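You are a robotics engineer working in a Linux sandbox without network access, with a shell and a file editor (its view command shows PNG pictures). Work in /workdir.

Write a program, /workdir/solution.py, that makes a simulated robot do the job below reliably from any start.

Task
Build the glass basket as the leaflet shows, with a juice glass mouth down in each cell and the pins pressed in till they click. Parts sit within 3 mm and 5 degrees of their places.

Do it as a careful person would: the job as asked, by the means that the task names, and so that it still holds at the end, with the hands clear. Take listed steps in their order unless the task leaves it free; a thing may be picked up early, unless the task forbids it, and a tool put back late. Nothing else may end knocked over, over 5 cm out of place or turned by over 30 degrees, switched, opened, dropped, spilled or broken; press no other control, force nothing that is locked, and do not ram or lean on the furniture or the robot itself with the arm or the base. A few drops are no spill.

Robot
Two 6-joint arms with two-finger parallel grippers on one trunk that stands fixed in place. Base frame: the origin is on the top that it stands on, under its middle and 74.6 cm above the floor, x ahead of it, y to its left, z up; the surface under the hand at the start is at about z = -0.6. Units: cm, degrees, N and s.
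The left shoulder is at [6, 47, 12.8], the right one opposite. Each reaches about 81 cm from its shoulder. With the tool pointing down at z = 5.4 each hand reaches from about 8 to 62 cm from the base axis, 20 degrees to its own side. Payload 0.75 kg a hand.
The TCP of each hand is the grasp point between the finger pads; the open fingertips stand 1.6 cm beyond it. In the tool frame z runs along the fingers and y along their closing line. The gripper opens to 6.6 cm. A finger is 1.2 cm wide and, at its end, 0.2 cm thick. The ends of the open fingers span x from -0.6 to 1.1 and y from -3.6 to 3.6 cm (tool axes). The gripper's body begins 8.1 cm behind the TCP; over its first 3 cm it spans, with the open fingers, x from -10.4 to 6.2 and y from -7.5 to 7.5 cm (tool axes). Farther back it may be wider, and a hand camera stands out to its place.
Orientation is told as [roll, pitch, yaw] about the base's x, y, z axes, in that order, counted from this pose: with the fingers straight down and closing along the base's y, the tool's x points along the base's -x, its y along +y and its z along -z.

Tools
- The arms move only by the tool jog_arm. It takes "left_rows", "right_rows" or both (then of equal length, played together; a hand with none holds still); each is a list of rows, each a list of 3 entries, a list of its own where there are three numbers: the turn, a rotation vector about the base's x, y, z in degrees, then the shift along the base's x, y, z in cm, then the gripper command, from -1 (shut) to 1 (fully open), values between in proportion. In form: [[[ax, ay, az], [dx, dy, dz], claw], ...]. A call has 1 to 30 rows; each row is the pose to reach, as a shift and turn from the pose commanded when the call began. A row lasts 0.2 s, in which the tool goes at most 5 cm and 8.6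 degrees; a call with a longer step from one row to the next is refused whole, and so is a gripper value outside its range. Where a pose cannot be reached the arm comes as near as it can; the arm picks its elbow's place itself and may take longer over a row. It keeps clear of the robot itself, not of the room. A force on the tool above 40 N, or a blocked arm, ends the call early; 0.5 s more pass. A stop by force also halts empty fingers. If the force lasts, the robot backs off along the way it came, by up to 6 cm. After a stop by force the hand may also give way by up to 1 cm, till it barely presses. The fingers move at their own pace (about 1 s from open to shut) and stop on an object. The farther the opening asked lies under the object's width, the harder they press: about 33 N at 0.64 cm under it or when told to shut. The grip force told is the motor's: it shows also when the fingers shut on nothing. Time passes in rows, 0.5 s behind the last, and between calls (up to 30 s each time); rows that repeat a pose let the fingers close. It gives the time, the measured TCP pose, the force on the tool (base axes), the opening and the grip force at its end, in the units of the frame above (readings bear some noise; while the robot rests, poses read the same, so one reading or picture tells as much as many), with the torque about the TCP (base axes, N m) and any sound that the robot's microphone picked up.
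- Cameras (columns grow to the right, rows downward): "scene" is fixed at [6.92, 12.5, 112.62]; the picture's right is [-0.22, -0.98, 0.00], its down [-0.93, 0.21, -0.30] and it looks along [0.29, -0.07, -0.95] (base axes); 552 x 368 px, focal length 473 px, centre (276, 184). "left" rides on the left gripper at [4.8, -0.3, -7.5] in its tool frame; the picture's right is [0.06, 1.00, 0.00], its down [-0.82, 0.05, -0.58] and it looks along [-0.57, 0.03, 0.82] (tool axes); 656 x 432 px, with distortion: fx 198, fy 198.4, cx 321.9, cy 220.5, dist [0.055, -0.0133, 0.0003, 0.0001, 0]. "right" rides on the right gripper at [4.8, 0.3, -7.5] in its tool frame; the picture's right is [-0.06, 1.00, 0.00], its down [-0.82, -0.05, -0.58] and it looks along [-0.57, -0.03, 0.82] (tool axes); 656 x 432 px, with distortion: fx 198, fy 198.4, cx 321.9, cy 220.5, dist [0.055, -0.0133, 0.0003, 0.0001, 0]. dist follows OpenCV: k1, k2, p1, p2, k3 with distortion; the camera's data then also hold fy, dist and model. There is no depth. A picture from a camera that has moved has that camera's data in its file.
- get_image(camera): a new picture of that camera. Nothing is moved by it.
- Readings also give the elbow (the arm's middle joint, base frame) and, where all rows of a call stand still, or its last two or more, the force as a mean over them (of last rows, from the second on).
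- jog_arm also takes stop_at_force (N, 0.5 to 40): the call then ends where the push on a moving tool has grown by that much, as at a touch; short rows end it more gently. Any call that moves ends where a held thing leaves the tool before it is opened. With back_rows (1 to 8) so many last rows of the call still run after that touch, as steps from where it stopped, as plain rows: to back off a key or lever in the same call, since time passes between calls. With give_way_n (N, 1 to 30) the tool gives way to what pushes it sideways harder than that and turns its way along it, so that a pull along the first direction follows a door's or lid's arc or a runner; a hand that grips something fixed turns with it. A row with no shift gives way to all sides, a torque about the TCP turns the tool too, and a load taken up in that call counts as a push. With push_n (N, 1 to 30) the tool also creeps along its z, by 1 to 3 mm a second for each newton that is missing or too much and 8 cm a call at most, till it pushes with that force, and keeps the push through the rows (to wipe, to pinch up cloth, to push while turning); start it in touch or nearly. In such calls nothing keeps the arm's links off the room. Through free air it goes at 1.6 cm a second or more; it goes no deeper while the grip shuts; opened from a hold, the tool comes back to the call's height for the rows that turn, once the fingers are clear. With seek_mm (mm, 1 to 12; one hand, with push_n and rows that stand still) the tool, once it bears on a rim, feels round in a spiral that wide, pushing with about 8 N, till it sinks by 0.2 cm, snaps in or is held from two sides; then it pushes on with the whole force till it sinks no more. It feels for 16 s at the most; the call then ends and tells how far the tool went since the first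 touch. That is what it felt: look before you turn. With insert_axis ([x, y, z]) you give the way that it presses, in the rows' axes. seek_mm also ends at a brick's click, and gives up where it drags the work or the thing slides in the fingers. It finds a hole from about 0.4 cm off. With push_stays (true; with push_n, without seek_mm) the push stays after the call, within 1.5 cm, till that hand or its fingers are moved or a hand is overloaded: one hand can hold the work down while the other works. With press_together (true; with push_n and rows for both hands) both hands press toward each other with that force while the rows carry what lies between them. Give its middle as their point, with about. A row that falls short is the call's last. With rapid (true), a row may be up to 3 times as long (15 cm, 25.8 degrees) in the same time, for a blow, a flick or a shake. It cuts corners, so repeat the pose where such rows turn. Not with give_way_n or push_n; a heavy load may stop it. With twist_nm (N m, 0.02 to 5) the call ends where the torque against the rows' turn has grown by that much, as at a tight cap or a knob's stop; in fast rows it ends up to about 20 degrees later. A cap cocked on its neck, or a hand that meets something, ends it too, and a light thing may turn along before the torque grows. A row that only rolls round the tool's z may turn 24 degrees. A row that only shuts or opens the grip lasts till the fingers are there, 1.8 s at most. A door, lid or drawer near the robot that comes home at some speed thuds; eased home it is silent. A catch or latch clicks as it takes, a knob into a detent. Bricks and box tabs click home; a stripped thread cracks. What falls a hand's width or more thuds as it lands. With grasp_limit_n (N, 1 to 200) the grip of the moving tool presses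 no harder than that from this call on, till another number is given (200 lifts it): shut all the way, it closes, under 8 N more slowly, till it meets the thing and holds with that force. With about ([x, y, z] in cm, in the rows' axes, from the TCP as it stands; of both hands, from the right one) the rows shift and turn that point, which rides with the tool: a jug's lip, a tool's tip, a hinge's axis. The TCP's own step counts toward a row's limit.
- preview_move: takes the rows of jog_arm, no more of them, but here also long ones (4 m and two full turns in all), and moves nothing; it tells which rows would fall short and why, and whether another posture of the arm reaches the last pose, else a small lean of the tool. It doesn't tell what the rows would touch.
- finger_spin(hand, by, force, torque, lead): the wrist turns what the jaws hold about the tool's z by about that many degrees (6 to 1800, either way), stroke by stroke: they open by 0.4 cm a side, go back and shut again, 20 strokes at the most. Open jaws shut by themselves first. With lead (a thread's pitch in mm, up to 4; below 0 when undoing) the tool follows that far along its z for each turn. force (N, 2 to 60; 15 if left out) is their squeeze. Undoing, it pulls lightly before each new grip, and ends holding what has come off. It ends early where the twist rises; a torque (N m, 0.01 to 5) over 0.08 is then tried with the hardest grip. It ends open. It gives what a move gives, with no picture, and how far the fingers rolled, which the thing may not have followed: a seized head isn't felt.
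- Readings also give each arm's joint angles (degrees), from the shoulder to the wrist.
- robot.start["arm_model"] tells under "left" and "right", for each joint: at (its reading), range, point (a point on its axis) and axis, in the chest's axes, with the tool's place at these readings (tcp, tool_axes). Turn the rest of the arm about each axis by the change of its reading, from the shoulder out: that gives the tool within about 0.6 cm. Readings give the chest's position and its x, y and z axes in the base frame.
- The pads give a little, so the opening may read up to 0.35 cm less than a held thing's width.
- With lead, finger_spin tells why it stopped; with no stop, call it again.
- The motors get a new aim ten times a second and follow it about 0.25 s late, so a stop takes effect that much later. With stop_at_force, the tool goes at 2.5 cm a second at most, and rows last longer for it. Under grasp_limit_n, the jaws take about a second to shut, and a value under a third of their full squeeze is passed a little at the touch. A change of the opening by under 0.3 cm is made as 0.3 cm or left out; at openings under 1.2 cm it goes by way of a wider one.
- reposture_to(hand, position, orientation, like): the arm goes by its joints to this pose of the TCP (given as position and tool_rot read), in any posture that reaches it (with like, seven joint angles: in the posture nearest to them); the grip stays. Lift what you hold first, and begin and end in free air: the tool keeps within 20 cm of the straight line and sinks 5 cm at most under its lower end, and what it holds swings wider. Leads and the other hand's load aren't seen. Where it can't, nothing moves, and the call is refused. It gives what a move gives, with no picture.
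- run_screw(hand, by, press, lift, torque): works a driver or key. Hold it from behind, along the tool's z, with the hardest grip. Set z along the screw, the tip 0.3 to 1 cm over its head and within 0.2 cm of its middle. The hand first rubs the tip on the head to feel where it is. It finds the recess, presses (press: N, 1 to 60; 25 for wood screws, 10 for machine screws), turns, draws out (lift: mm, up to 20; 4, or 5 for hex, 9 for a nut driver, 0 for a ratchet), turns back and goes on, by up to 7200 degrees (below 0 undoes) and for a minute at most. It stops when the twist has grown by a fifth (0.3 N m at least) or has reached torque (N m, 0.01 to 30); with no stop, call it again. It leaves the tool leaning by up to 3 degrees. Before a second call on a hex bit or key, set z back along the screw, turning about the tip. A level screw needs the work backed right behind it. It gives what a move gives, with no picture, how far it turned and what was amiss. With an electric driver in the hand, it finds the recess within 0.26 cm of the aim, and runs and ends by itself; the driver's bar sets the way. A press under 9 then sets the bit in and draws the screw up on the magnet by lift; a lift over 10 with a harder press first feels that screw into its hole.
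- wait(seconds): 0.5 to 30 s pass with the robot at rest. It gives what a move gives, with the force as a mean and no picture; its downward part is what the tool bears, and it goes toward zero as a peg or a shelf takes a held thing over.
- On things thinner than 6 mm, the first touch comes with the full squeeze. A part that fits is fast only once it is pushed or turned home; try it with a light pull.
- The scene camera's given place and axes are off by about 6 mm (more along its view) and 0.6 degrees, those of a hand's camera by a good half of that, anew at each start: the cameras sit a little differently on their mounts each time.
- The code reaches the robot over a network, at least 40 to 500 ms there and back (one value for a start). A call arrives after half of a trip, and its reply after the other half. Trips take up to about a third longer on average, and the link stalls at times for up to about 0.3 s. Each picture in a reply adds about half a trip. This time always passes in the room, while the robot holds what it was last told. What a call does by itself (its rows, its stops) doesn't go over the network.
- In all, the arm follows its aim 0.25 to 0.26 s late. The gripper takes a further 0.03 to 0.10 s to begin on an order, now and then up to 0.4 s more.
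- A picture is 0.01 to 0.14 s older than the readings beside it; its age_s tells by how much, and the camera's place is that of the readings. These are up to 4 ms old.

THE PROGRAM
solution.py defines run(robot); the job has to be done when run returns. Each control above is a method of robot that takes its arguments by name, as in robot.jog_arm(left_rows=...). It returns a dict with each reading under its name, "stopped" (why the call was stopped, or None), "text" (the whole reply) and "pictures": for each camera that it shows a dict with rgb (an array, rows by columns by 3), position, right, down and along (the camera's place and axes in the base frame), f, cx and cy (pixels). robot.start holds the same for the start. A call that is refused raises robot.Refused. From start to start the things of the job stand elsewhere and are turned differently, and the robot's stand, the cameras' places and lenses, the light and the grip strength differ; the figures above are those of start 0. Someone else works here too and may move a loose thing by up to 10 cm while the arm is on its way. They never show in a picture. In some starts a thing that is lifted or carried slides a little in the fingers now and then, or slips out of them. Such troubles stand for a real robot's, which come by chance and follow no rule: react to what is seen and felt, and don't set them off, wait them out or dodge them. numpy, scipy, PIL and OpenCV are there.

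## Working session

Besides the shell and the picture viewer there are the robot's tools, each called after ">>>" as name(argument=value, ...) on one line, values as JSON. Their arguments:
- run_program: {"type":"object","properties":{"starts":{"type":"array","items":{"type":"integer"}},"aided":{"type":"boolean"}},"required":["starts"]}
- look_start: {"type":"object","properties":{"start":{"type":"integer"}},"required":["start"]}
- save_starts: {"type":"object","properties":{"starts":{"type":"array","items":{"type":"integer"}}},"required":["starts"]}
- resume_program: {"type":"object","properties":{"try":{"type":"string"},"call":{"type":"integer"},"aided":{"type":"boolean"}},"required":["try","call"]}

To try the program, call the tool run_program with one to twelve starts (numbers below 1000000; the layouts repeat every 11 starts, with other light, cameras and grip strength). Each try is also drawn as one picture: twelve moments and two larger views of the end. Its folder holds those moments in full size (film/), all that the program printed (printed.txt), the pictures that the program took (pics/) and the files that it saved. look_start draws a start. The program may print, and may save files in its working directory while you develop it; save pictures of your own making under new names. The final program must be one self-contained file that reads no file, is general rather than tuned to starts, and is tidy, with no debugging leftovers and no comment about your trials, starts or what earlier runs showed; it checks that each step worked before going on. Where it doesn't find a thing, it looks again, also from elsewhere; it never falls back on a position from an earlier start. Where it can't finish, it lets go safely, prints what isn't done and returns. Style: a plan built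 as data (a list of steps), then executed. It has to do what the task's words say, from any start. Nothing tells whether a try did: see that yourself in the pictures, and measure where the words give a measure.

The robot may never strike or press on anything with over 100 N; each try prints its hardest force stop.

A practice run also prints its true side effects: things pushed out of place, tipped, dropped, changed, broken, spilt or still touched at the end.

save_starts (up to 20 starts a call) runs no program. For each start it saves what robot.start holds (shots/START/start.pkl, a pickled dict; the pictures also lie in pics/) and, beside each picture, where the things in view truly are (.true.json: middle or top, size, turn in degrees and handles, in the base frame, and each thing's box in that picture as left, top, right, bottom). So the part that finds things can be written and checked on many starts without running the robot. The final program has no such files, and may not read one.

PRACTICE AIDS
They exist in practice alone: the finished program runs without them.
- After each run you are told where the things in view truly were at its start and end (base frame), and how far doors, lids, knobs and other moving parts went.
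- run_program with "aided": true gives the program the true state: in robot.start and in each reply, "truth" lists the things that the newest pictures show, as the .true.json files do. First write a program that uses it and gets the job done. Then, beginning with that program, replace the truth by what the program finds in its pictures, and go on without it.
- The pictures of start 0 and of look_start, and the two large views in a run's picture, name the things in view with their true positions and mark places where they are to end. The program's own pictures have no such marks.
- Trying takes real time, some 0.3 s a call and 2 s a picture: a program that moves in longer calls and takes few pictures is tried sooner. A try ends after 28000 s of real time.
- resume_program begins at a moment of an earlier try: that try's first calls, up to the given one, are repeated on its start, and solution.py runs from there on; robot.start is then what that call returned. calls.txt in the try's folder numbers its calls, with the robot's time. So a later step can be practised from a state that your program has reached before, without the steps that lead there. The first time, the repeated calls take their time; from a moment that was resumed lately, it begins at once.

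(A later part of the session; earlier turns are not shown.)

```bash
cd /workdir && ls && wc -l src/*.py && diff -r src bak/src_033 && echo same
```

```text
bak
dev
pics
runs
shots
solution.py
src
start0
v
  106 src/a_math.py
   92 src/b_shape.py
  166 src/c_parts.py
  217 src/d_vision.py
   72 src/e_belief.py
  212 src/f_arm.py
  204 src/g_scene.py
  133 src/h_moves.py
  126 src/i_steps.py
  130 src/j_hunt.py
  322 src/k_handling.py
   68 src/l_plan.py
 1848 total
same
```

```bash
cd /workdir && cat src/k_handling.py
```

```text
# ---------------------------------------------------------------- handling

MEETINGS = list(product(((42, 3, 26), (34, -3, 23)), (0, 40, -40), (0, 45)))  # place, swing and rise of an offered part
NUDGES = [0.11 * math.sqrt(k) * rot(137.5 * k * EZ) @ EX for k in range(12)]  # a widening spiral
HARDEST_PRESS = 33


def reach_for(scene, way, play):
    """Close in on a part, look again from near by, and shut the fingers on it."""
    hand, part, grip = way.hand, way.part, way.grip
    held = way.tool @ inv(skewed(grip)) @ grip.tool
    across = (part.pose @ held)[:3, 1]
    up = part.pose[:3, 2] if part.base in scene.hands else unit(EZ - across[2] * across)
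    depth = min(3.4, ((apply(part.pose, part.kind.shape.points) - (part.pose @ held @ FINGERTIPS)[:3, 3]) @ up).max())
    hand.misses.append(part.pose @ way.tool)
    travel(scene, hand, raised(part.pose @ way.tool, depth + 2.5, up))
    if part.base in scene.things:
        refresh(scene, part.base, hand)
    part.loosen(play, part.foot)
    expected = part.pose
    if part.kind is GLASS and part.base is scene.table and abs(expected[2, 2]) > 0.99:
        seen = check_glass(scene, hand, part) and lean(inv(expected) @ part.pose) < 90
    else:
        seen = scene.sight(hand, part, SURE if part.kind is FRAME else FAIR)
        part.lost = None if seen or part.base in scene.hands else expected[:3, 3]
    if not seen:
        hand.misses.pop()
        raise Trouble(f"the {part.kind.name} is not where it was")
    goal, hand.way_out = part.pose @ way.tool, up
    if part.base in scene.things:  # the fingers will right it in its seat
        goal = pose(goal[:3, 3], expected @ way.tool)
    if grip.width + grip.spare < FULL_GAP:
        hand.grip(grip.width + grip.spare)
    hand.trim(raised(goal, depth + 0.8, up), 0.2)
    if part.base is scene.table and 45 < lean(part.pose) < 135:
        hand.touch_down(goal, up)
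    else:
        hand.slide(goal)
        hand.trim(goal)
    hand.grip(0)
    if not max(0.15, grip.width - 0.55) < hand.gap < min(1.5 * grip.width, grip.width + 0.35):
        raise Trouble(f"the fingers missed the {part.kind.name}")
    if part.base not in scene.hands:
        part.home = part.base, part.local
    hand.misses.clear()
    scene.done.discard(part.built_by)
    off = gap_to(inv(hand.pose) @ goal, np.eye(4)) * (1, 0, 1, 0, 1, 0)
    part.settle(hand, moved(np.eye(4), off) @ inv(held), np.zeros(6))
    hand.load, part.built_by, part.makeshift = part, None, grip.makeshift


def let_go(hand, up=EZ):
    """Open a little, draw back till the fingers are clear, and only then open wide."""
    hand.load, hand.way_out = None, up
    hand.grip(hand.gap + 0.9)
    hand.slide(raised(hand.pose, 4.6, up))
    hand.way_out = None
    hand.grip(FULL_GAP)


def check_load(scene, hand, *watchers):
    """Find how the part sits in the fingers by now."""
    part = hand.load
    if hand.gap < 0.15:
        raise Trouble(f"the {part.kind.name} has slipped out")
    for spread in np.outer((1, 3), CLAMPED if part.kind.name in PLATES else SLIPPED):
        part.loosen(spread, hand.pose @ PADS)
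        if inspect(scene, part, hand, *watchers):
            break


def draw_from_clips(scene, hand, height):
    """Lift a divider till all of it is seen to be free: its far end may bind and stay down."""
    part, seat, start = hand.load, hand.load.pose, hand.pose
    for pulls, rise in enumerate((height, 2, 2, 2)):
        hand.rise(rise)
        part.loosen(SWUNG, hand.pose @ PADS)
        if (scene.sight(scene.other(hand), part) or pulls) and heights(part, seat).min() > height - 0.6:
            return
    hand.slide(raised(start, height), 0.45, free=False)
    part.settle(*part.home, NUDGED)
    let_go(hand)
    raise Trouble(f"the {part.kind.name} does not come free")


def fetch(scene, step):
    """Pick up the part that is easiest to bring to a place. One that sits there badly goes first."""
    job, base = step.job, scene.the(step.job.base)
    for part in scene.loose(job.kind):
        if part.lost is not None:
            hunt(scene, part)
    misplaced = [part for part in scene.loose(job.kind) if part.base is base]
    if job.kind is GLASS and not misplaced:
        find_glasses(scene)
    parts = misplaced or (scene.all(PIN) if job.kind is PIN else scene.loose(job.kind))
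    if not parts:
        raise Trouble(f"no {job.kind.name} is to be seen")
    way = choose(scene, parts, job.kind.grips, raised(base.pose @ step.place, job.drop), job.stops[0] - job.drop)
    source = way.part.base
    stand_by(scene, scene.other(way.hand))
    reach_for(scene, way, job.play)
    if job.kind.name in PLATES and source is scene.the(RACK):
        draw_from_clips(scene, way.hand, job.lift)
    else:
        way.hand.rise(job.stops[1] + 0.6 if source is base else job.lift)
    return way.hand


def hand_over(scene, giver, step):
    """Offer a part, top first, to the other hand, which takes it as it has to be held."""
    taker, part, job = scene.other(giver), giver.load, step.job
    side, around = 1 if taker is scene.left else -1, scene.surroundings(None, part)
    grips = placings(scene, taker, part, [grip for grip in part.kind.grips if not grip.skew],
                     raised(scene.the(job.base).pose @ step.place, job.drop), job.stops[0] - job.drop)
    offers = []
    for rank, (place, swing, rise) in enumerate(MEETINGS):
        frame = pose(np.multiply(place, (1, side, 1)), rot(swing * EZ) @ rot(side * (rise - 90) * EX))
        tools = [frame @ flat(0, 0, 0, spin) @ inv(part.local) for spin in ROUND]
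        offers += [(giver.arm.strain(tool) + (giver.arm.inverse(tool)[5] / 200) ** 2 + 0.5 * bool(rank), tool)
                   for tool in tools]
    best, offer = Way(IMPOSSIBLE), None
    for cost, tool in sorted(offers, key=lambda entry: entry[0])[:80]:
        if cost + min(grip.cost for grip in grips) + 1 < best.cost and room(giver, tool, giver.gap, around, True) > 1:
            way = picking(taker, part, grips, tool @ part.local, giver.solid(tool, giver.gap + 1).add(around))
            if cost + way.cost < best.cost:
                best, offer = way._replace(cost=cost + way.cost), tool
    if offer is None:
        raise Trouble(f"the {part.kind.name} cannot be handed over")
    travel(scene, giver, offer)
    check_load(scene, giver)
    reach_for(scene, best, OFFERED)
    let_go(giver, -giver.pose[:3, 2])
    stand_by(scene, giver)
    return taker


def set_in(scene, hand, job, place):
    """Lower the held part into its place by stages, watched by both hands; start over where it catches."""
    part, base, other = hand.load, scene.the(job.base), scene.other(hand)
    hover, entry, *stages = job.stops
    around = scene.surroundings(None, part)
    tool = best_turn(hand, part.kind, raised(base.pose @ place, job.drop), inv(part.local), hand.gap + 0.7,
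                     hover - job.drop, around)[1]
    if tool is None:
        raise Trouble(f"the hand cannot reach the place of the {part.kind.name}")
    place = inv(base.pose) @ raised(tool, -job.drop) @ part.local
    highest = job.drop + 1.5 * (part.kind.name in PLATES)  # more, in case it has shifted in the fingers
    while stages[-1] < highest and room(hand, raised(tool, stages[-1] - job.drop), hand.gap + 0.7, around) < 0.45:
        stages[-1] += 0.5

    def goal(height):
        return base.pose @ pose(aside + nudge + height * EZ) @ place @ inv(part.local)

    def watch(base_shows=part.kind is not FRAME):
        if base_shows:
            refresh(scene, base, hand, other)
        check_load(scene, hand, other)

    def lower(top, bottom):
        for height in np.linspace(top, bottom - 0.25, 2 + int((top - bottom) / 0.9))[1:]:
            hand.slide(goal(height), 0.45, free=False)
            if gap_to(hand.pose, goal(height))[2] > 0.8:
                break
        watch()
        return heights(part, raised(base.pose @ place, bottom)).max() < min(1.2, 0.4 * (top - bottom))

    aside, nudge = np.zeros((2, 3))
    travel(scene, hand, goal(hover))
    for nudge in NUDGES:
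        watch(True)
        hand.way_out = EZ
        hand.trim(goal(hover), 1, inv(hand.pose) @ part.foot)
        hand.trim(goal(entry + 0.6), 0.3, inv(hand.pose) @ part.foot)
        watch()
        hand.trim(goal(entry), 0.1, inv(hand.pose) @ part.foot)
        if all(lower(*stage) for stage in pairwise([entry] + stages)):
            break
        leaning = (inv(base.pose) @ part.pose)[:3, 2] * (1, 1, 0)
        aside = aside + 0.15 * unit(leaning) * (norm(leaning) > 0.06)  # it leans away from where it caught
        hand.slide(raised(hand.pose, goal(hover)[2, 3] - hand.pose[2, 3]), 0.5)
        hand.way_out = None
    else:
        raise Trouble(f"the {part.kind.name} does not go into its place")
    part.settle(base, raised(place, job.proud), job.rest)
    let_go(hand)
    if part.kind is not FRAME:
        refresh(scene, base, hand, other)
    confirm(scene, part, hand)


def heights(part, frame):
    """By how much each point of a part is above where that pose would have it."""
    return (apply(part.pose, part.kind.shape.points) - apply(frame, part.kind.shape.points))[:, 2]


def offset(part, place):
    """How far a part's middle is from where its place would have it."""
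    middle = -part.kind.height / 2 * EZ
    return apply(part.local, middle) - apply(place, middle)


def centre(scene, glass, place):
    """Take hold of a glass that stands to one side of its cell and set it down in the middle."""
    basket = glass.base
    way = choose(scene, [glass], GLASS.grips, basket.pose @ place, 0)
    hand = way.hand
    stand_by(scene, scene.other(hand))
    reach_for(scene, way, NUDGED)
    goal = pose(((basket.pose @ place)[:3, 3] - glass.foot[:3, 3]) * (1, 1, 0)) @ hand.pose
    hand.trim(raised(goal, 0.5), 0.1, inv(hand.pose) @ glass.foot)
    hand.slide(raised(goal, -0.1), 0.3, free=False)
    glass.settle(basket, place, UPRIGHT)
    let_go(hand)
    refresh(scene, basket, hand, scene.other(hand))
    confirm(scene, glass, hand)


def build_in(scene, step):
    job = step.job
    hand = next((hand for hand in scene.hands if hand.load), None) or fetch(scene, step)
    part = hand.load
    if part.makeshift:
        hand = hand_over(scene, hand, step)
    set_in(scene, hand, job, step.place)
    for tolerance in (0.2, 0.2, 0.24, 0.27):
        if part.kind is GLASS and norm(offset(part, step.place)[:2]) > tolerance:
            centre(scene, part, step.place)
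    highest = raised(step.place, 1.2 * job.proud + 0.45)
    off, riding = offset(part, highest), heights(part, part.base.pose @ highest).max()
    if norm(off[:2]) > 0.8 or off[2] > 0 or riding > 0.15 or lean(part.local) > 12:
        raise Trouble(f"the {part.kind.name} does not sit right")
    part.built_by = step.label
    if part.kind is FRAME:  # from now on the basket is followed by its frame, which hides its rim
        basket, ahead = part.base, part.pose[:3, 0] * part.local[0, 0]
        part.put(scene.table, flat(*part.pose[:2, 3], basket.pose[2, 3] + FRAME_HEIGHT, bearing(ahead)), NUDGED)
        part.loosen((0, 0, 0.08, 0.2, 0.2, 0))
        basket.settle(part, inv(step.place), np.zeros(6))


def press_home(scene, step):
    """Press a pin down with the shut fingers till it clicks."""
    base = scene.the(step.job.base)
    pin = min(scene.all(PIN), key=lambda pin: norm((pin.pose - base.pose @ step.place)[:3, 3]))
    way = choose(scene, [pin], PRESS_GRIPS, base.pose @ step.place, 3)
    hand, other = way.hand, scene.other(way.hand)
    stand_by(scene, other)
    travel(scene, hand, raised(pin.pose @ way.tool, 4))
    refresh(scene, base, hand, other)
    pin.loosen(step.job.rest)
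    inspect(scene, pin, hand, other)
    goal, hand.way_out = pin.pose @ way.tool, EZ
    hand.grip(0)
    hand.trim(raised(goal, 0.8))
    depth, hand.clicked = 0, False
    while not hand.clicked and norm(hand.force) < HARDEST_PRESS and depth < 8 and goal[2, 3] - hand.pose[2, 3] < 4.5:
        hand.slide(raised(goal, -depth), 0.25, free=False)
        depth += 0.5 if norm(hand.force) < 22 else 0.25
    felt = gap_to(hand.pose, base.pose @ step.place @ way.tool)[2]
    hand.slide(raised(hand.pose, 5))
    hand.way_out = None
    hand.grip(FULL_GAP)
    refresh(scene, base, hand, other)
    pin.settle(base, step.place, step.job.rest)
    confirm(scene, pin, hand)
    seen = offset(pin, step.place)[2]
    if seen > 1.5 or not hand.clicked and (felt + seen) / 2 > 0.75:
        raise Trouble("the pin has not clicked home")


def back_off(scene):
    """After a trouble: get the fingers clear, and find out whether they still hold their parts."""
    for hand in scene.hands:
        if hand.load:
            hand.grip(0)
            if hand.gap < 0.15:
                hand.load.lost = apply(hand.load.pose, hand.load.kind.shape.points.mean(0))
                hand.load.settle(*hand.load.home, NUDGED)
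                hand.load = None
        if hand.way_out is not None and hand.load:
            hand.slide(raised(hand.pose, 6))
            hand.way_out = None
        elif hand.way_out is not None:
            let_go(hand, hand.way_out)


def recover(scene, step):
    """Back off, and find again the big things that a step needs."""
    back_off(scene)
    free = [hand for hand in scene.hands if not hand.load]
    for hand in free:
        stand_by(scene, hand)
    if step.job:
        needed = [scene.the(BASKET).root] + [part.root for part in scene.loose(step.job.kind)[:len(free) - 1]]
        for thing in needed:
            if thing.kind.name in LANDMARKS and thing.lost is None:
                hand = free[0 if thing.pose[1, 3] > 10 else -1]
                if len(free) == 2 or not scene.seek(hand, thing, FAIR):
                    find(scene, hand, thing, vital=thing.kind is not RACK)
                stand_by(scene, hand)


def put_back(scene, hand):
    """Set a held part down where it was picked up."""
    part, around = hand.load, scene.surroundings(None, hand.load)
    base, local = part.home
    tool = best_turn(hand, part.kind, base.pose @ local, inv(part.local), hand.gap + 0.7, 5, around)[1]
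    if tool is not None:
        travel(scene, hand, raised(tool, 7))
        hand.trim(raised(tool, 4))
        hand.slide(tool, 0.45, free=False)
        part.settle(base, local, NUDGED)
        let_go(hand)


def clear_hands(scene, _step=None):
    back_off(scene)
    for hand in scene.hands:
        if hand.load:
            put_back(scene, hand)
        stand_by(scene, hand)
```

```bash
cd /workdir && cat src/a_math.py src/f_arm.py src/l_plan.py
```

```text
"""Builds the glass basket: four dividers, nine glasses mouth down, the frame, four pins and the tag.

Everything is found by fitting models of the parts to the edges in the hand cameras' pictures. The same fits show
how far the arms' readings and the cameras' mounts are off. PLAN, at the end of the file, lists the steps; run()
takes them in order, and takes a step again where its check fails. Units: cm, degrees and N.
"""

import math
from collections import Counter, namedtuple
from contextlib import suppress
from copy import copy
from functools import cache
from itertools import product

import cv2
import numpy as np
from scipy.linalg import block_diag
from scipy.spatial.transform import Rotation


# ---------------------------------------------------------------- geometry

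EX, EY, EZ = np.eye(3)
FINGERS_DOWN = np.diag([-1.0, 1.0, -1.0])


def rot(vector):
    return cv2.Rodrigues(np.radians(vector))[0]


def rotvec(matrix):
    return np.degrees(Rotation.from_matrix(matrix[:3, :3]).as_rotvec())


def pose(place=(0, 0, 0), axes=np.eye(3)):
    result = np.eye(4)
    result[:3, :3], result[:3, 3] = axes[:3, :3], place
    return result


def flat(x, y, z, yaw=0.0):
    return pose((x, y, z), rot(yaw * EZ))


def inv(frame):
    return pose(-frame[:3, 3] @ frame[:3, :3], frame[:3, :3].T)


def apply(frame, points):
    return np.asarray(points, float) @ frame[:3, :3].T + frame[:3, 3]


def norm(vectors):
    return np.linalg.norm(vectors, axis=-1)


def unit(vectors):
    vectors = np.asarray(vectors, float)
    return vectors / np.maximum(norm(vectors), 1e-9)[..., None]


def bearing(vector):
    return math.degrees(math.atan2(vector[1], vector[0]))


def wrap(angle, period=360.0):
    return (angle + period / 2) % period - period / 2


def lean(frame):
    """The angle between a frame's z and the z that it is given in."""
    return math.degrees(math.acos(np.clip(frame[2, 2], -1, 1)))


def gap_to(goal, frame):
    """The shift and the turn (six numbers) that take frame to goal."""
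    return np.r_[goal[:3, 3] - frame[:3, 3], rotvec(goal[:3, :3] @ frame[:3, :3].T)]


def apart(frame, other, length, angle):
    """How far two poses are apart, counted in a length and an angle."""
    return norm(gap_to(frame, other) / np.repeat((length, angle), 3))


def moved(frame, step, about=None):
    """The frame after a shift and a turn about its origin or another point."""
    about = frame[:3, 3] if about is None else about
    turn = rot(step[3:])
    return pose(about + step[:3] - turn @ about, turn) @ frame


def raised(frame, height, up=EZ):
    return pose(height * up) @ frame


def aim(heading, tilt, roll=0.0):
    """Tool axes with the fingers tilted from straight down toward a heading."""
    return rot(heading * EZ) @ rot(-tilt * EY) @ rot(roll * EZ) @ FINGERS_DOWN


def tool_axes(roll_pitch_yaw):
    return Rotation.from_euler("xyz", roll_pitch_yaw, degrees=True).as_matrix() @ FINGERS_DOWN


def pairwise(items):
    return zip(items, items[1:])


# ---------------------------------------------------------------- arms

UPPER_ARM, FOREARM, HAND, ELBOW_BEND = 30.59, 30.0, 20.0, 11.3
LONGEST_REACH, EASY_REACH = 60.2, 58.5
JOINT_PLAY = np.array([0.14, 0.8, 0.42, 0.16, 0.2, 0.15])
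JOINT_SAG = np.array([0, 0.5, 0, 0, 0.8, 0])
PLAY_AT_REACH = np.array([0, 0.22, 0, 0, 0, 0])
SAG_AT_REACH = np.array([0, 0.37, 0.25, 0, 0, 0])
JOINT_DOUBT = (1.0, 0.8, 0.8, 1.0, 2.5, 3.5, 0.4, 0.4, 0.4, 0.4)
TOOL_DOUBT = (0.08, 0.08, 0.1, 0.4, 0.4, 0)
WOBBLE = np.array([0.08, 0.08, 0.08, 0.2, 0.2, 0.2])
MOUNT_DOUBT = (0.25, 0.25, 0.7, 0.35, 0.35, 0.35)
FULL_GAP = 6.6
TOUCH = 8.5  # the least upward force that is not just the joints' friction
FINGERTIPS, PADS = pose((0.38, 0, 1.6)), pose(1.1 * EZ)
JOINT_LOW = {"left": (-170, -18, 29, -155, 15, -170),  # this elbow has a wall behind it
             "right": (-170, -36, 29, -155, 15, -170)}
JOINT_HIGH = np.array([170, 69, 160, 155, 123, 170])
JOINT_EASE = np.array([10, 10, 22, 40, 15, 50])


class Arm:
    """An arm's kinematics, with the errors by which its readings are off."""

    def __init__(self, belief, shoulder, lowest):
        self.belief, self.shoulder, self.lowest, self.part = belief, shoulder, lowest, belief.claim(len(JOINT_DOUBT))
        belief.loosen(self.part, JOINT_DOUBT)

    def links(self, joints):
        """The frames behind the six joints."""
        waist = pose(self.shoulder, rot(joints[0] * EZ))
        upper = waist @ pose(axes=rot((joints[1] + ELBOW_BEND) * EY))
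        elbow = upper @ pose(UPPER_ARM * EZ, rot((joints[2] - ELBOW_BEND) * EY))
        fore = elbow @ pose(FOREARM * EZ, rot(joints[3] * EZ))
        wrist = fore @ pose(axes=rot(joints[4] * EY))
        return waist, upper, elbow, fore, wrist, wrist @ pose(HAND * EZ, rot(joints[5] * EZ))

    def forward(self, joints):
        return self.links(joints)[-1]

    def inverse(self, tool, longest=UPPER_ARM + FOREARM - 0.005):
        wrist = apply(tool, -HAND * EZ) - self.shoulder
        span = np.clip(norm(wrist), 5, longest)
        rise = math.degrees(math.atan2(norm(wrist[:2]), wrist[2]))
        upper, fore = (rise + sign * math.degrees(math.acos((a * a + span * span - b * b) / (2 * a * span)))
                       for sign, a, b in ((-1, UPPER_ARM, FOREARM), (1, FOREARM, UPPER_ARM)))
        rest = (rot(bearing(wrist) * EZ) @ rot(fore * EY)).T @ tool[:3, :3]
        return np.array([bearing(wrist), upper - ELBOW_BEND, fore - upper + ELBOW_BEND,
                         bearing(rest[:, 2]), lean(rest), bearing(rest[2] * (-1, 1, 0))])

    def strain(self, tool):
        """Nothing for an easy posture, up to 1 for each joint near its limit, and much beyond it."""
        joints = self.inverse(tool)
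        spare = np.minimum(joints - self.lowest, JOINT_HIGH - joints) / JOINT_EASE
        return (np.maximum(1 - spare, 0) ** 2 + 100 * np.maximum(-spare, 0)).sum()

    def errors(self, reading, point):
        """How a point on the tool moves with each joint's offset, and with its sag under gravity."""
        links = np.array(self.links(self.inverse(reading)))
        axes, origins = links[range(6), :3, (2, 1, 1, 2, 1, 2)], links[:, :3, 3]
        offsets = np.c_[np.radians(np.cross(axes, point - origins)), axes].T
        loads = np.cross(axes, reading[:3, 3] - origins)[1:5, 2] / (50, 30, HAND, HAND)
        return np.c_[offsets, offsets[:, 1:5] * loads]

    def command(self, joints, sense):
        """The pose to ask for, ahead of these angles by the joints' sag and the play that friction gives them."""
        stretch = (norm((self.links(joints)[4][:3, 3] - self.shoulder)[:2]) - 45) / 15
        return self.forward(joints + sense * (JOINT_PLAY + max(stretch, -0.5) * PLAY_AT_REACH) - stretch * SAG_AT_REACH)

    def corrected(self, reading):
        return moved(reading, self.errors(reading, reading[:3, 3]) @ self.belief.mean[self.part])

    def take(self, reading):
        self.reading, self.joints, self.slopes = reading, self.inverse(reading), self.errors(reading, reading[:3, 3])

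    @property
    def pose(self):
        return moved(self.reading, self.slopes @ self.belief.mean[self.part])

    def sensitivity(self, point):
        result = self.belief.sensitivity(point)
        result[:, self.part] = self.errors(self.reading, point)
        return result


class Trouble(Exception):
    """A step did not go as it should."""


class Hand(Body):
    """A gripper and its camera. Its poses are true ones, not the arm's readings."""

    def __init__(self, robot, belief, views, side):
        start, picture = robot.start, robot.start["pictures"][side]
        self.robot, self.views, self.side = robot, views, side
        self.arm = Arm(belief, np.add(start["chest position"], start["arm_model"][side]["point"][1]), JOINT_LOW[side])
        self.arm.take(self.reading_in(start))
        self.wobble = Body(belief, self.arm, np.eye(4), WOBBLE)
        super().__init__(belief, self.wobble, np.eye(4), TOOL_DOUBT)
        mount = pose(picture["position"], np.array([picture[key] for key in ("right", "down", "along")]).T)
        self.camera = Body(belief, self, inv(self.arm.reading) @ mount, MOUNT_DOUBT)
        self.gap, self.opening = start[side + "_finger_gap"], FULL_GAP
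        self.aimed, self.sense, self.bias = self.arm.joints, np.zeros(6), -JOINT_SAG
        self.load, self.way_out, self.force, self.misses, self.clicked = None, None, np.zeros(3), [], False
        unsagged = tool_axes(5 * np.round(np.divide(start[side + "_tool_rot"], 5)))
        self.command = pose(apply(self.arm.reading, -HAND * EZ), unsagged) @ pose(HAND * EZ)

    def reading_in(self, reply):
        return pose(reply[self.side + "_position"], tool_axes(reply[self.side + "_tool_rot"]))

    def take(self, reply):
        reading = self.reading_in(reply)
        keep = math.exp(-apart(reading, self.arm.reading, 20, 50))
        self.belief.loosen(self.wobble.part, WOBBLE * math.sqrt(1 - keep ** 2), keep)
        self.arm.take(reading)
        self.gap, self.force = reply[self.side + "_finger_gap"], reply[self.side + "_ft_force"]
        self.clicked |= any(sound in str(reply.get("heard")) for sound in ("click", "snap"))
        self.views.clear()

    def look(self):
        if self.side not in self.views:
            self.views[self.side] = View(self.robot.get_image(camera=self.side)["pictures"][self.side], self)
        return self.views[self.side]

    def joints_for(self, goal):
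        reading = goal
        for _ in range(3):
            reading = goal @ inv(self.wobble.local @ self.local) @ inv(self.arm.corrected(reading)) @ reading
        return self.arm.inverse(reading, LONGEST_REACH)

    def solid(self, tool, gap):
        """The gripper at a pose, with the forearm behind it."""
        forearm = self.arm.links(self.arm.inverse(tool))[3]
        return Shape().add(gripper_shape(round(gap, 1)), tool, edges=False).add(FOREARM_SHAPE, forearm, edges=False)

    def send(self, commands):
        """Play the commanded poses as rows."""
        for first in range(0, len(commands), 30):
            batch, claw = commands[first:first + 30], float(2 * self.opening / FULL_GAP - 1)
            ways = np.round([gap_to(command, self.command) for command in batch], 4).tolist()
            try:
                reply = self.robot.jog_arm(**{self.side + "_rows": [[way[3:], way[:3], claw] for way in ways]})
            except self.robot.Refused as refusal:
                raise Trouble(str(refusal)) from refusal
            self.take(reply)
            hitch = reply["stopped"] or next((key for key in reply if "out of reach" in key or "leant on" in key), None)
            self.command = self.arm.reading if hitch else batch[-1]
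            if hitch:
                raise Trouble(hitch)
        return reply

    def play(self, path, free=True):
        """Run through joint angles. In free air, most of what the arm ends off is made up for from then on."""
        commands, last = [self.command], self.arm.joints if free else self.aimed
        for joints in path:
            step, last = joints - last, joints
            self.sense = self.sense + np.minimum(np.abs(step) / 0.15, 1) ** 2 * (np.sign(step) - self.sense)
            start, way = commands[-1], gap_to(self.arm.command(joints + self.bias, self.sense), commands[-1])
            count = math.ceil(max(norm(way[:3]) / 4.9, norm(way[3:]) / 8.4, 1e-3))
            commands += [moved(start, way * (k + 1) / count) for k in range(count)]
        reply = self.send(commands[1:])
        if free and self.force[2] > TOUCH:
            self.way_out = EZ if self.way_out is None else self.way_out
            raise Trouble(f"the {self.side} hand has met something")
        self.aimed, self.bias = last, np.clip(self.bias + 0.7 * free * (last - self.arm.joints), -4, 4)
        return reply

    def swing(self, corners, pace):
        """Go from one set of joint angles to the next, easing in and out."""
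        path = []
        for start, end in pairwise([self.arm.joints] + corners):
            way = gap_to(self.arm.forward(end), self.arm.forward(start))
            count = 1 + math.ceil(max(norm(way[:3]) / 2.8, norm(way[3:]) / 5.2) / pace)
            path += [start + (end - start) * (1 - math.cos(math.pi * (k + 1) / count)) / 2 for k in range(count)]
        self.play(path + path[-1:])

    def slide(self, goal, pace=0.8, free=True):
        """Go in a straight line, by pace cm a row."""
        start, way = self.pose, gap_to(goal, self.pose)
        count = math.ceil(max(norm(way[:3]) / pace, norm(way[3:]) / 4, 1))
        path = [self.joints_for(moved(start, way * (k + 1) / count)) for k in range(count)]
        return self.play(path + path[-1:], free)

    def trim(self, goal, within=0.12, point=FINGERTIPS):
        """Bring a point of the tool over its goal; its height matters less."""
        for _ in range(4):
            if norm(gap_to(goal @ point, self.pose @ point) / (1, 1, 2.5, 10, 10, 10)) < within:
                break
            self.slide(goal)

    def touch_down(self, goal, up):
        """Sink, at last in small steps, till the fingertips bear on something or are a little past the goal."""
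        self.trim(raised(goal, 1, up))
        for height in np.linspace(0.6, -0.6, 5):
            self.slide(raised(goal, height, up), 0.3, free=False)
            if self.force[2] > TOUCH:
                break

    def rise(self, height):
        """Go straight up; where the load holds the soft arm back, pull on till it has come free."""
        goal = raised(self.pose, height)
        for extra in (0, 1.5, 2.5, 3.5):
            self.slide(raised(goal, extra), free=False)
            if self.pose[2, 3] > goal[2, 3] + (0.6 if extra else -0.5):
                break
        self.way_out = None

    def grip(self, opening):
        self.opening = np.clip(opening, 0, FULL_GAP)
        self.send([self.command] * 3)


# ---------------------------------------------------------------- the plan
# A job tells how a kind of part is built into its base:
#   play   how loosely it stands where it is picked up
#   lift   how far it has to rise to come free there
#   stops  heights over its place: to hover at, to line up at, and to check at on the way down
#   drop   from how high it may be left to slide in by itself
#   rest   how closely it is to be expected where it comes to rest
#   proud  how far over its place it rests till it is pressed home

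Job = namedtuple("Job", "kind base play lift stops drop rest proud", defaults=(0,))
Step = namedtuple("Step", "label action job place", defaults=(None, None))
IN_CLIPS = (0.08, 0.2, 0.03, 0.1, 2.5, 0.4)
IN_GROOVES = (0.1, 0.1, 0.4, 1.5, 1.5, 0.5)
LONG_DIVIDERS = Job(LONG_DIVIDER, BASKET, IN_CLIPS, 3.4, (8.5, 6.5, 4.7, 0), 2, IN_GROOVES)
SHORT_DIVIDERS = Job(SHORT_DIVIDER, BASKET, IN_CLIPS, 3.4, (8.5, 6.5, 4.2, 0), 2, IN_GROOVES)
GLASSES = Job(GLASS, BASKET, STANDING, 3, (11, 6.7, 3.8, 0), 0, UPRIGHT)
FRAMES = Job(FRAME, BASKET, NUDGED, 3, (6, 1.5, 0.55), 0.55, (0.3, 0.3, 0.3, 1.5, 1.5, 1))
PINS = Job(PIN, FRAME, (0.08, 0.08, 0.08, 1.2, 1.2, 0), 4.5, (8, 6.15, 3.2), 3.2, (0.08, 0.08, 0.6, 0.8, 0.8, 0), 3.2)
TAGS = Job(TAG, BASKET, (0.1, 0.25, 0.05, 0.3, 2, 1), 3, (5, 2.8, 0), 0, (0.12, 0.12, 0.3, 1.5, 2, 1))

DIVIDER_TOP = FLOOR + DIVIDER_HEIGHT
ROWS = {"rear": 1, "middle": 0, "front": -1}
COLUMNS = {"left": 1, "centre": 0, "right": -1}
POSTS = {f"{row} {column} pin": pose(POST * (a, b, 0) + PIN_HEAD * EZ)
         for column, b in reversed(COLUMNS.items()) for row, a in ROWS.items() if a * b}
PLAN = [
    Step("find the parts", survey),
    *[Step(f"set in the {row} long divider", build_in, LONG_DIVIDERS, flat(a * GROOVE[0], 0, DIVIDER_TOP))
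      for row, a in ROWS.items() if a],
    *[Step(f"set in the {column} short divider", build_in, SHORT_DIVIDERS, flat(0, b * GROOVE[1], DIVIDER_TOP, 90))
      for column, b in COLUMNS.items() if b],
    *[Step(f"stand a glass mouth down in the {row} {column} cell", build_in, GLASSES,
           pose(2 * GROOVE * (a, b, 0) + (FLOOR + GLASS_HEIGHT) * EZ))
      for column, b in COLUMNS.items() for row, a in ROWS.items()],
    Step("put on the frame", build_in, FRAMES, pose(FRAME_HEIGHT * EZ)),
    *[Step(f"set in the {name}", build_in, PINS, place) for name, place in POSTS.items()],
    *[Step(f"press home the {name}", press_home, PINS, place) for name, place in POSTS.items()],
    Step("slide the tag into its pocket", build_in, TAGS, pose(POCKET + TAG_HEIGHT * EZ)),
    Step("take the hands clear", clear_hands),
]
ATTEMPTS = 5
SETBACKS = (Trouble, ValueError, cv2.error)  # the latter two from a picture that makes no sense


def run(robot):
    scene, attempts, troubled = Scene(robot), Counter(), False
    while open_steps := [step for step in PLAN if step.label not in scene.done]:
        step = open_steps[0]
        attempts[step.label] += 1
        if attempts[step.label] > ATTEMPTS:
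            for _ in range(ATTEMPTS):
                with suppress(*SETBACKS):
                    clear_hands(scene)
                    break
            print("Not done:", "; ".join(step.label for step in open_steps if step.job))
            return
        try:
            if troubled:
                recover(scene, step)
            step.action(scene, step)
            scene.done.add(step.label)
            troubled = False
        except SETBACKS as trouble:
            print(f"Trouble with '{step.label}': {trouble}")
            troubled = True
    print("The basket is built.")
```

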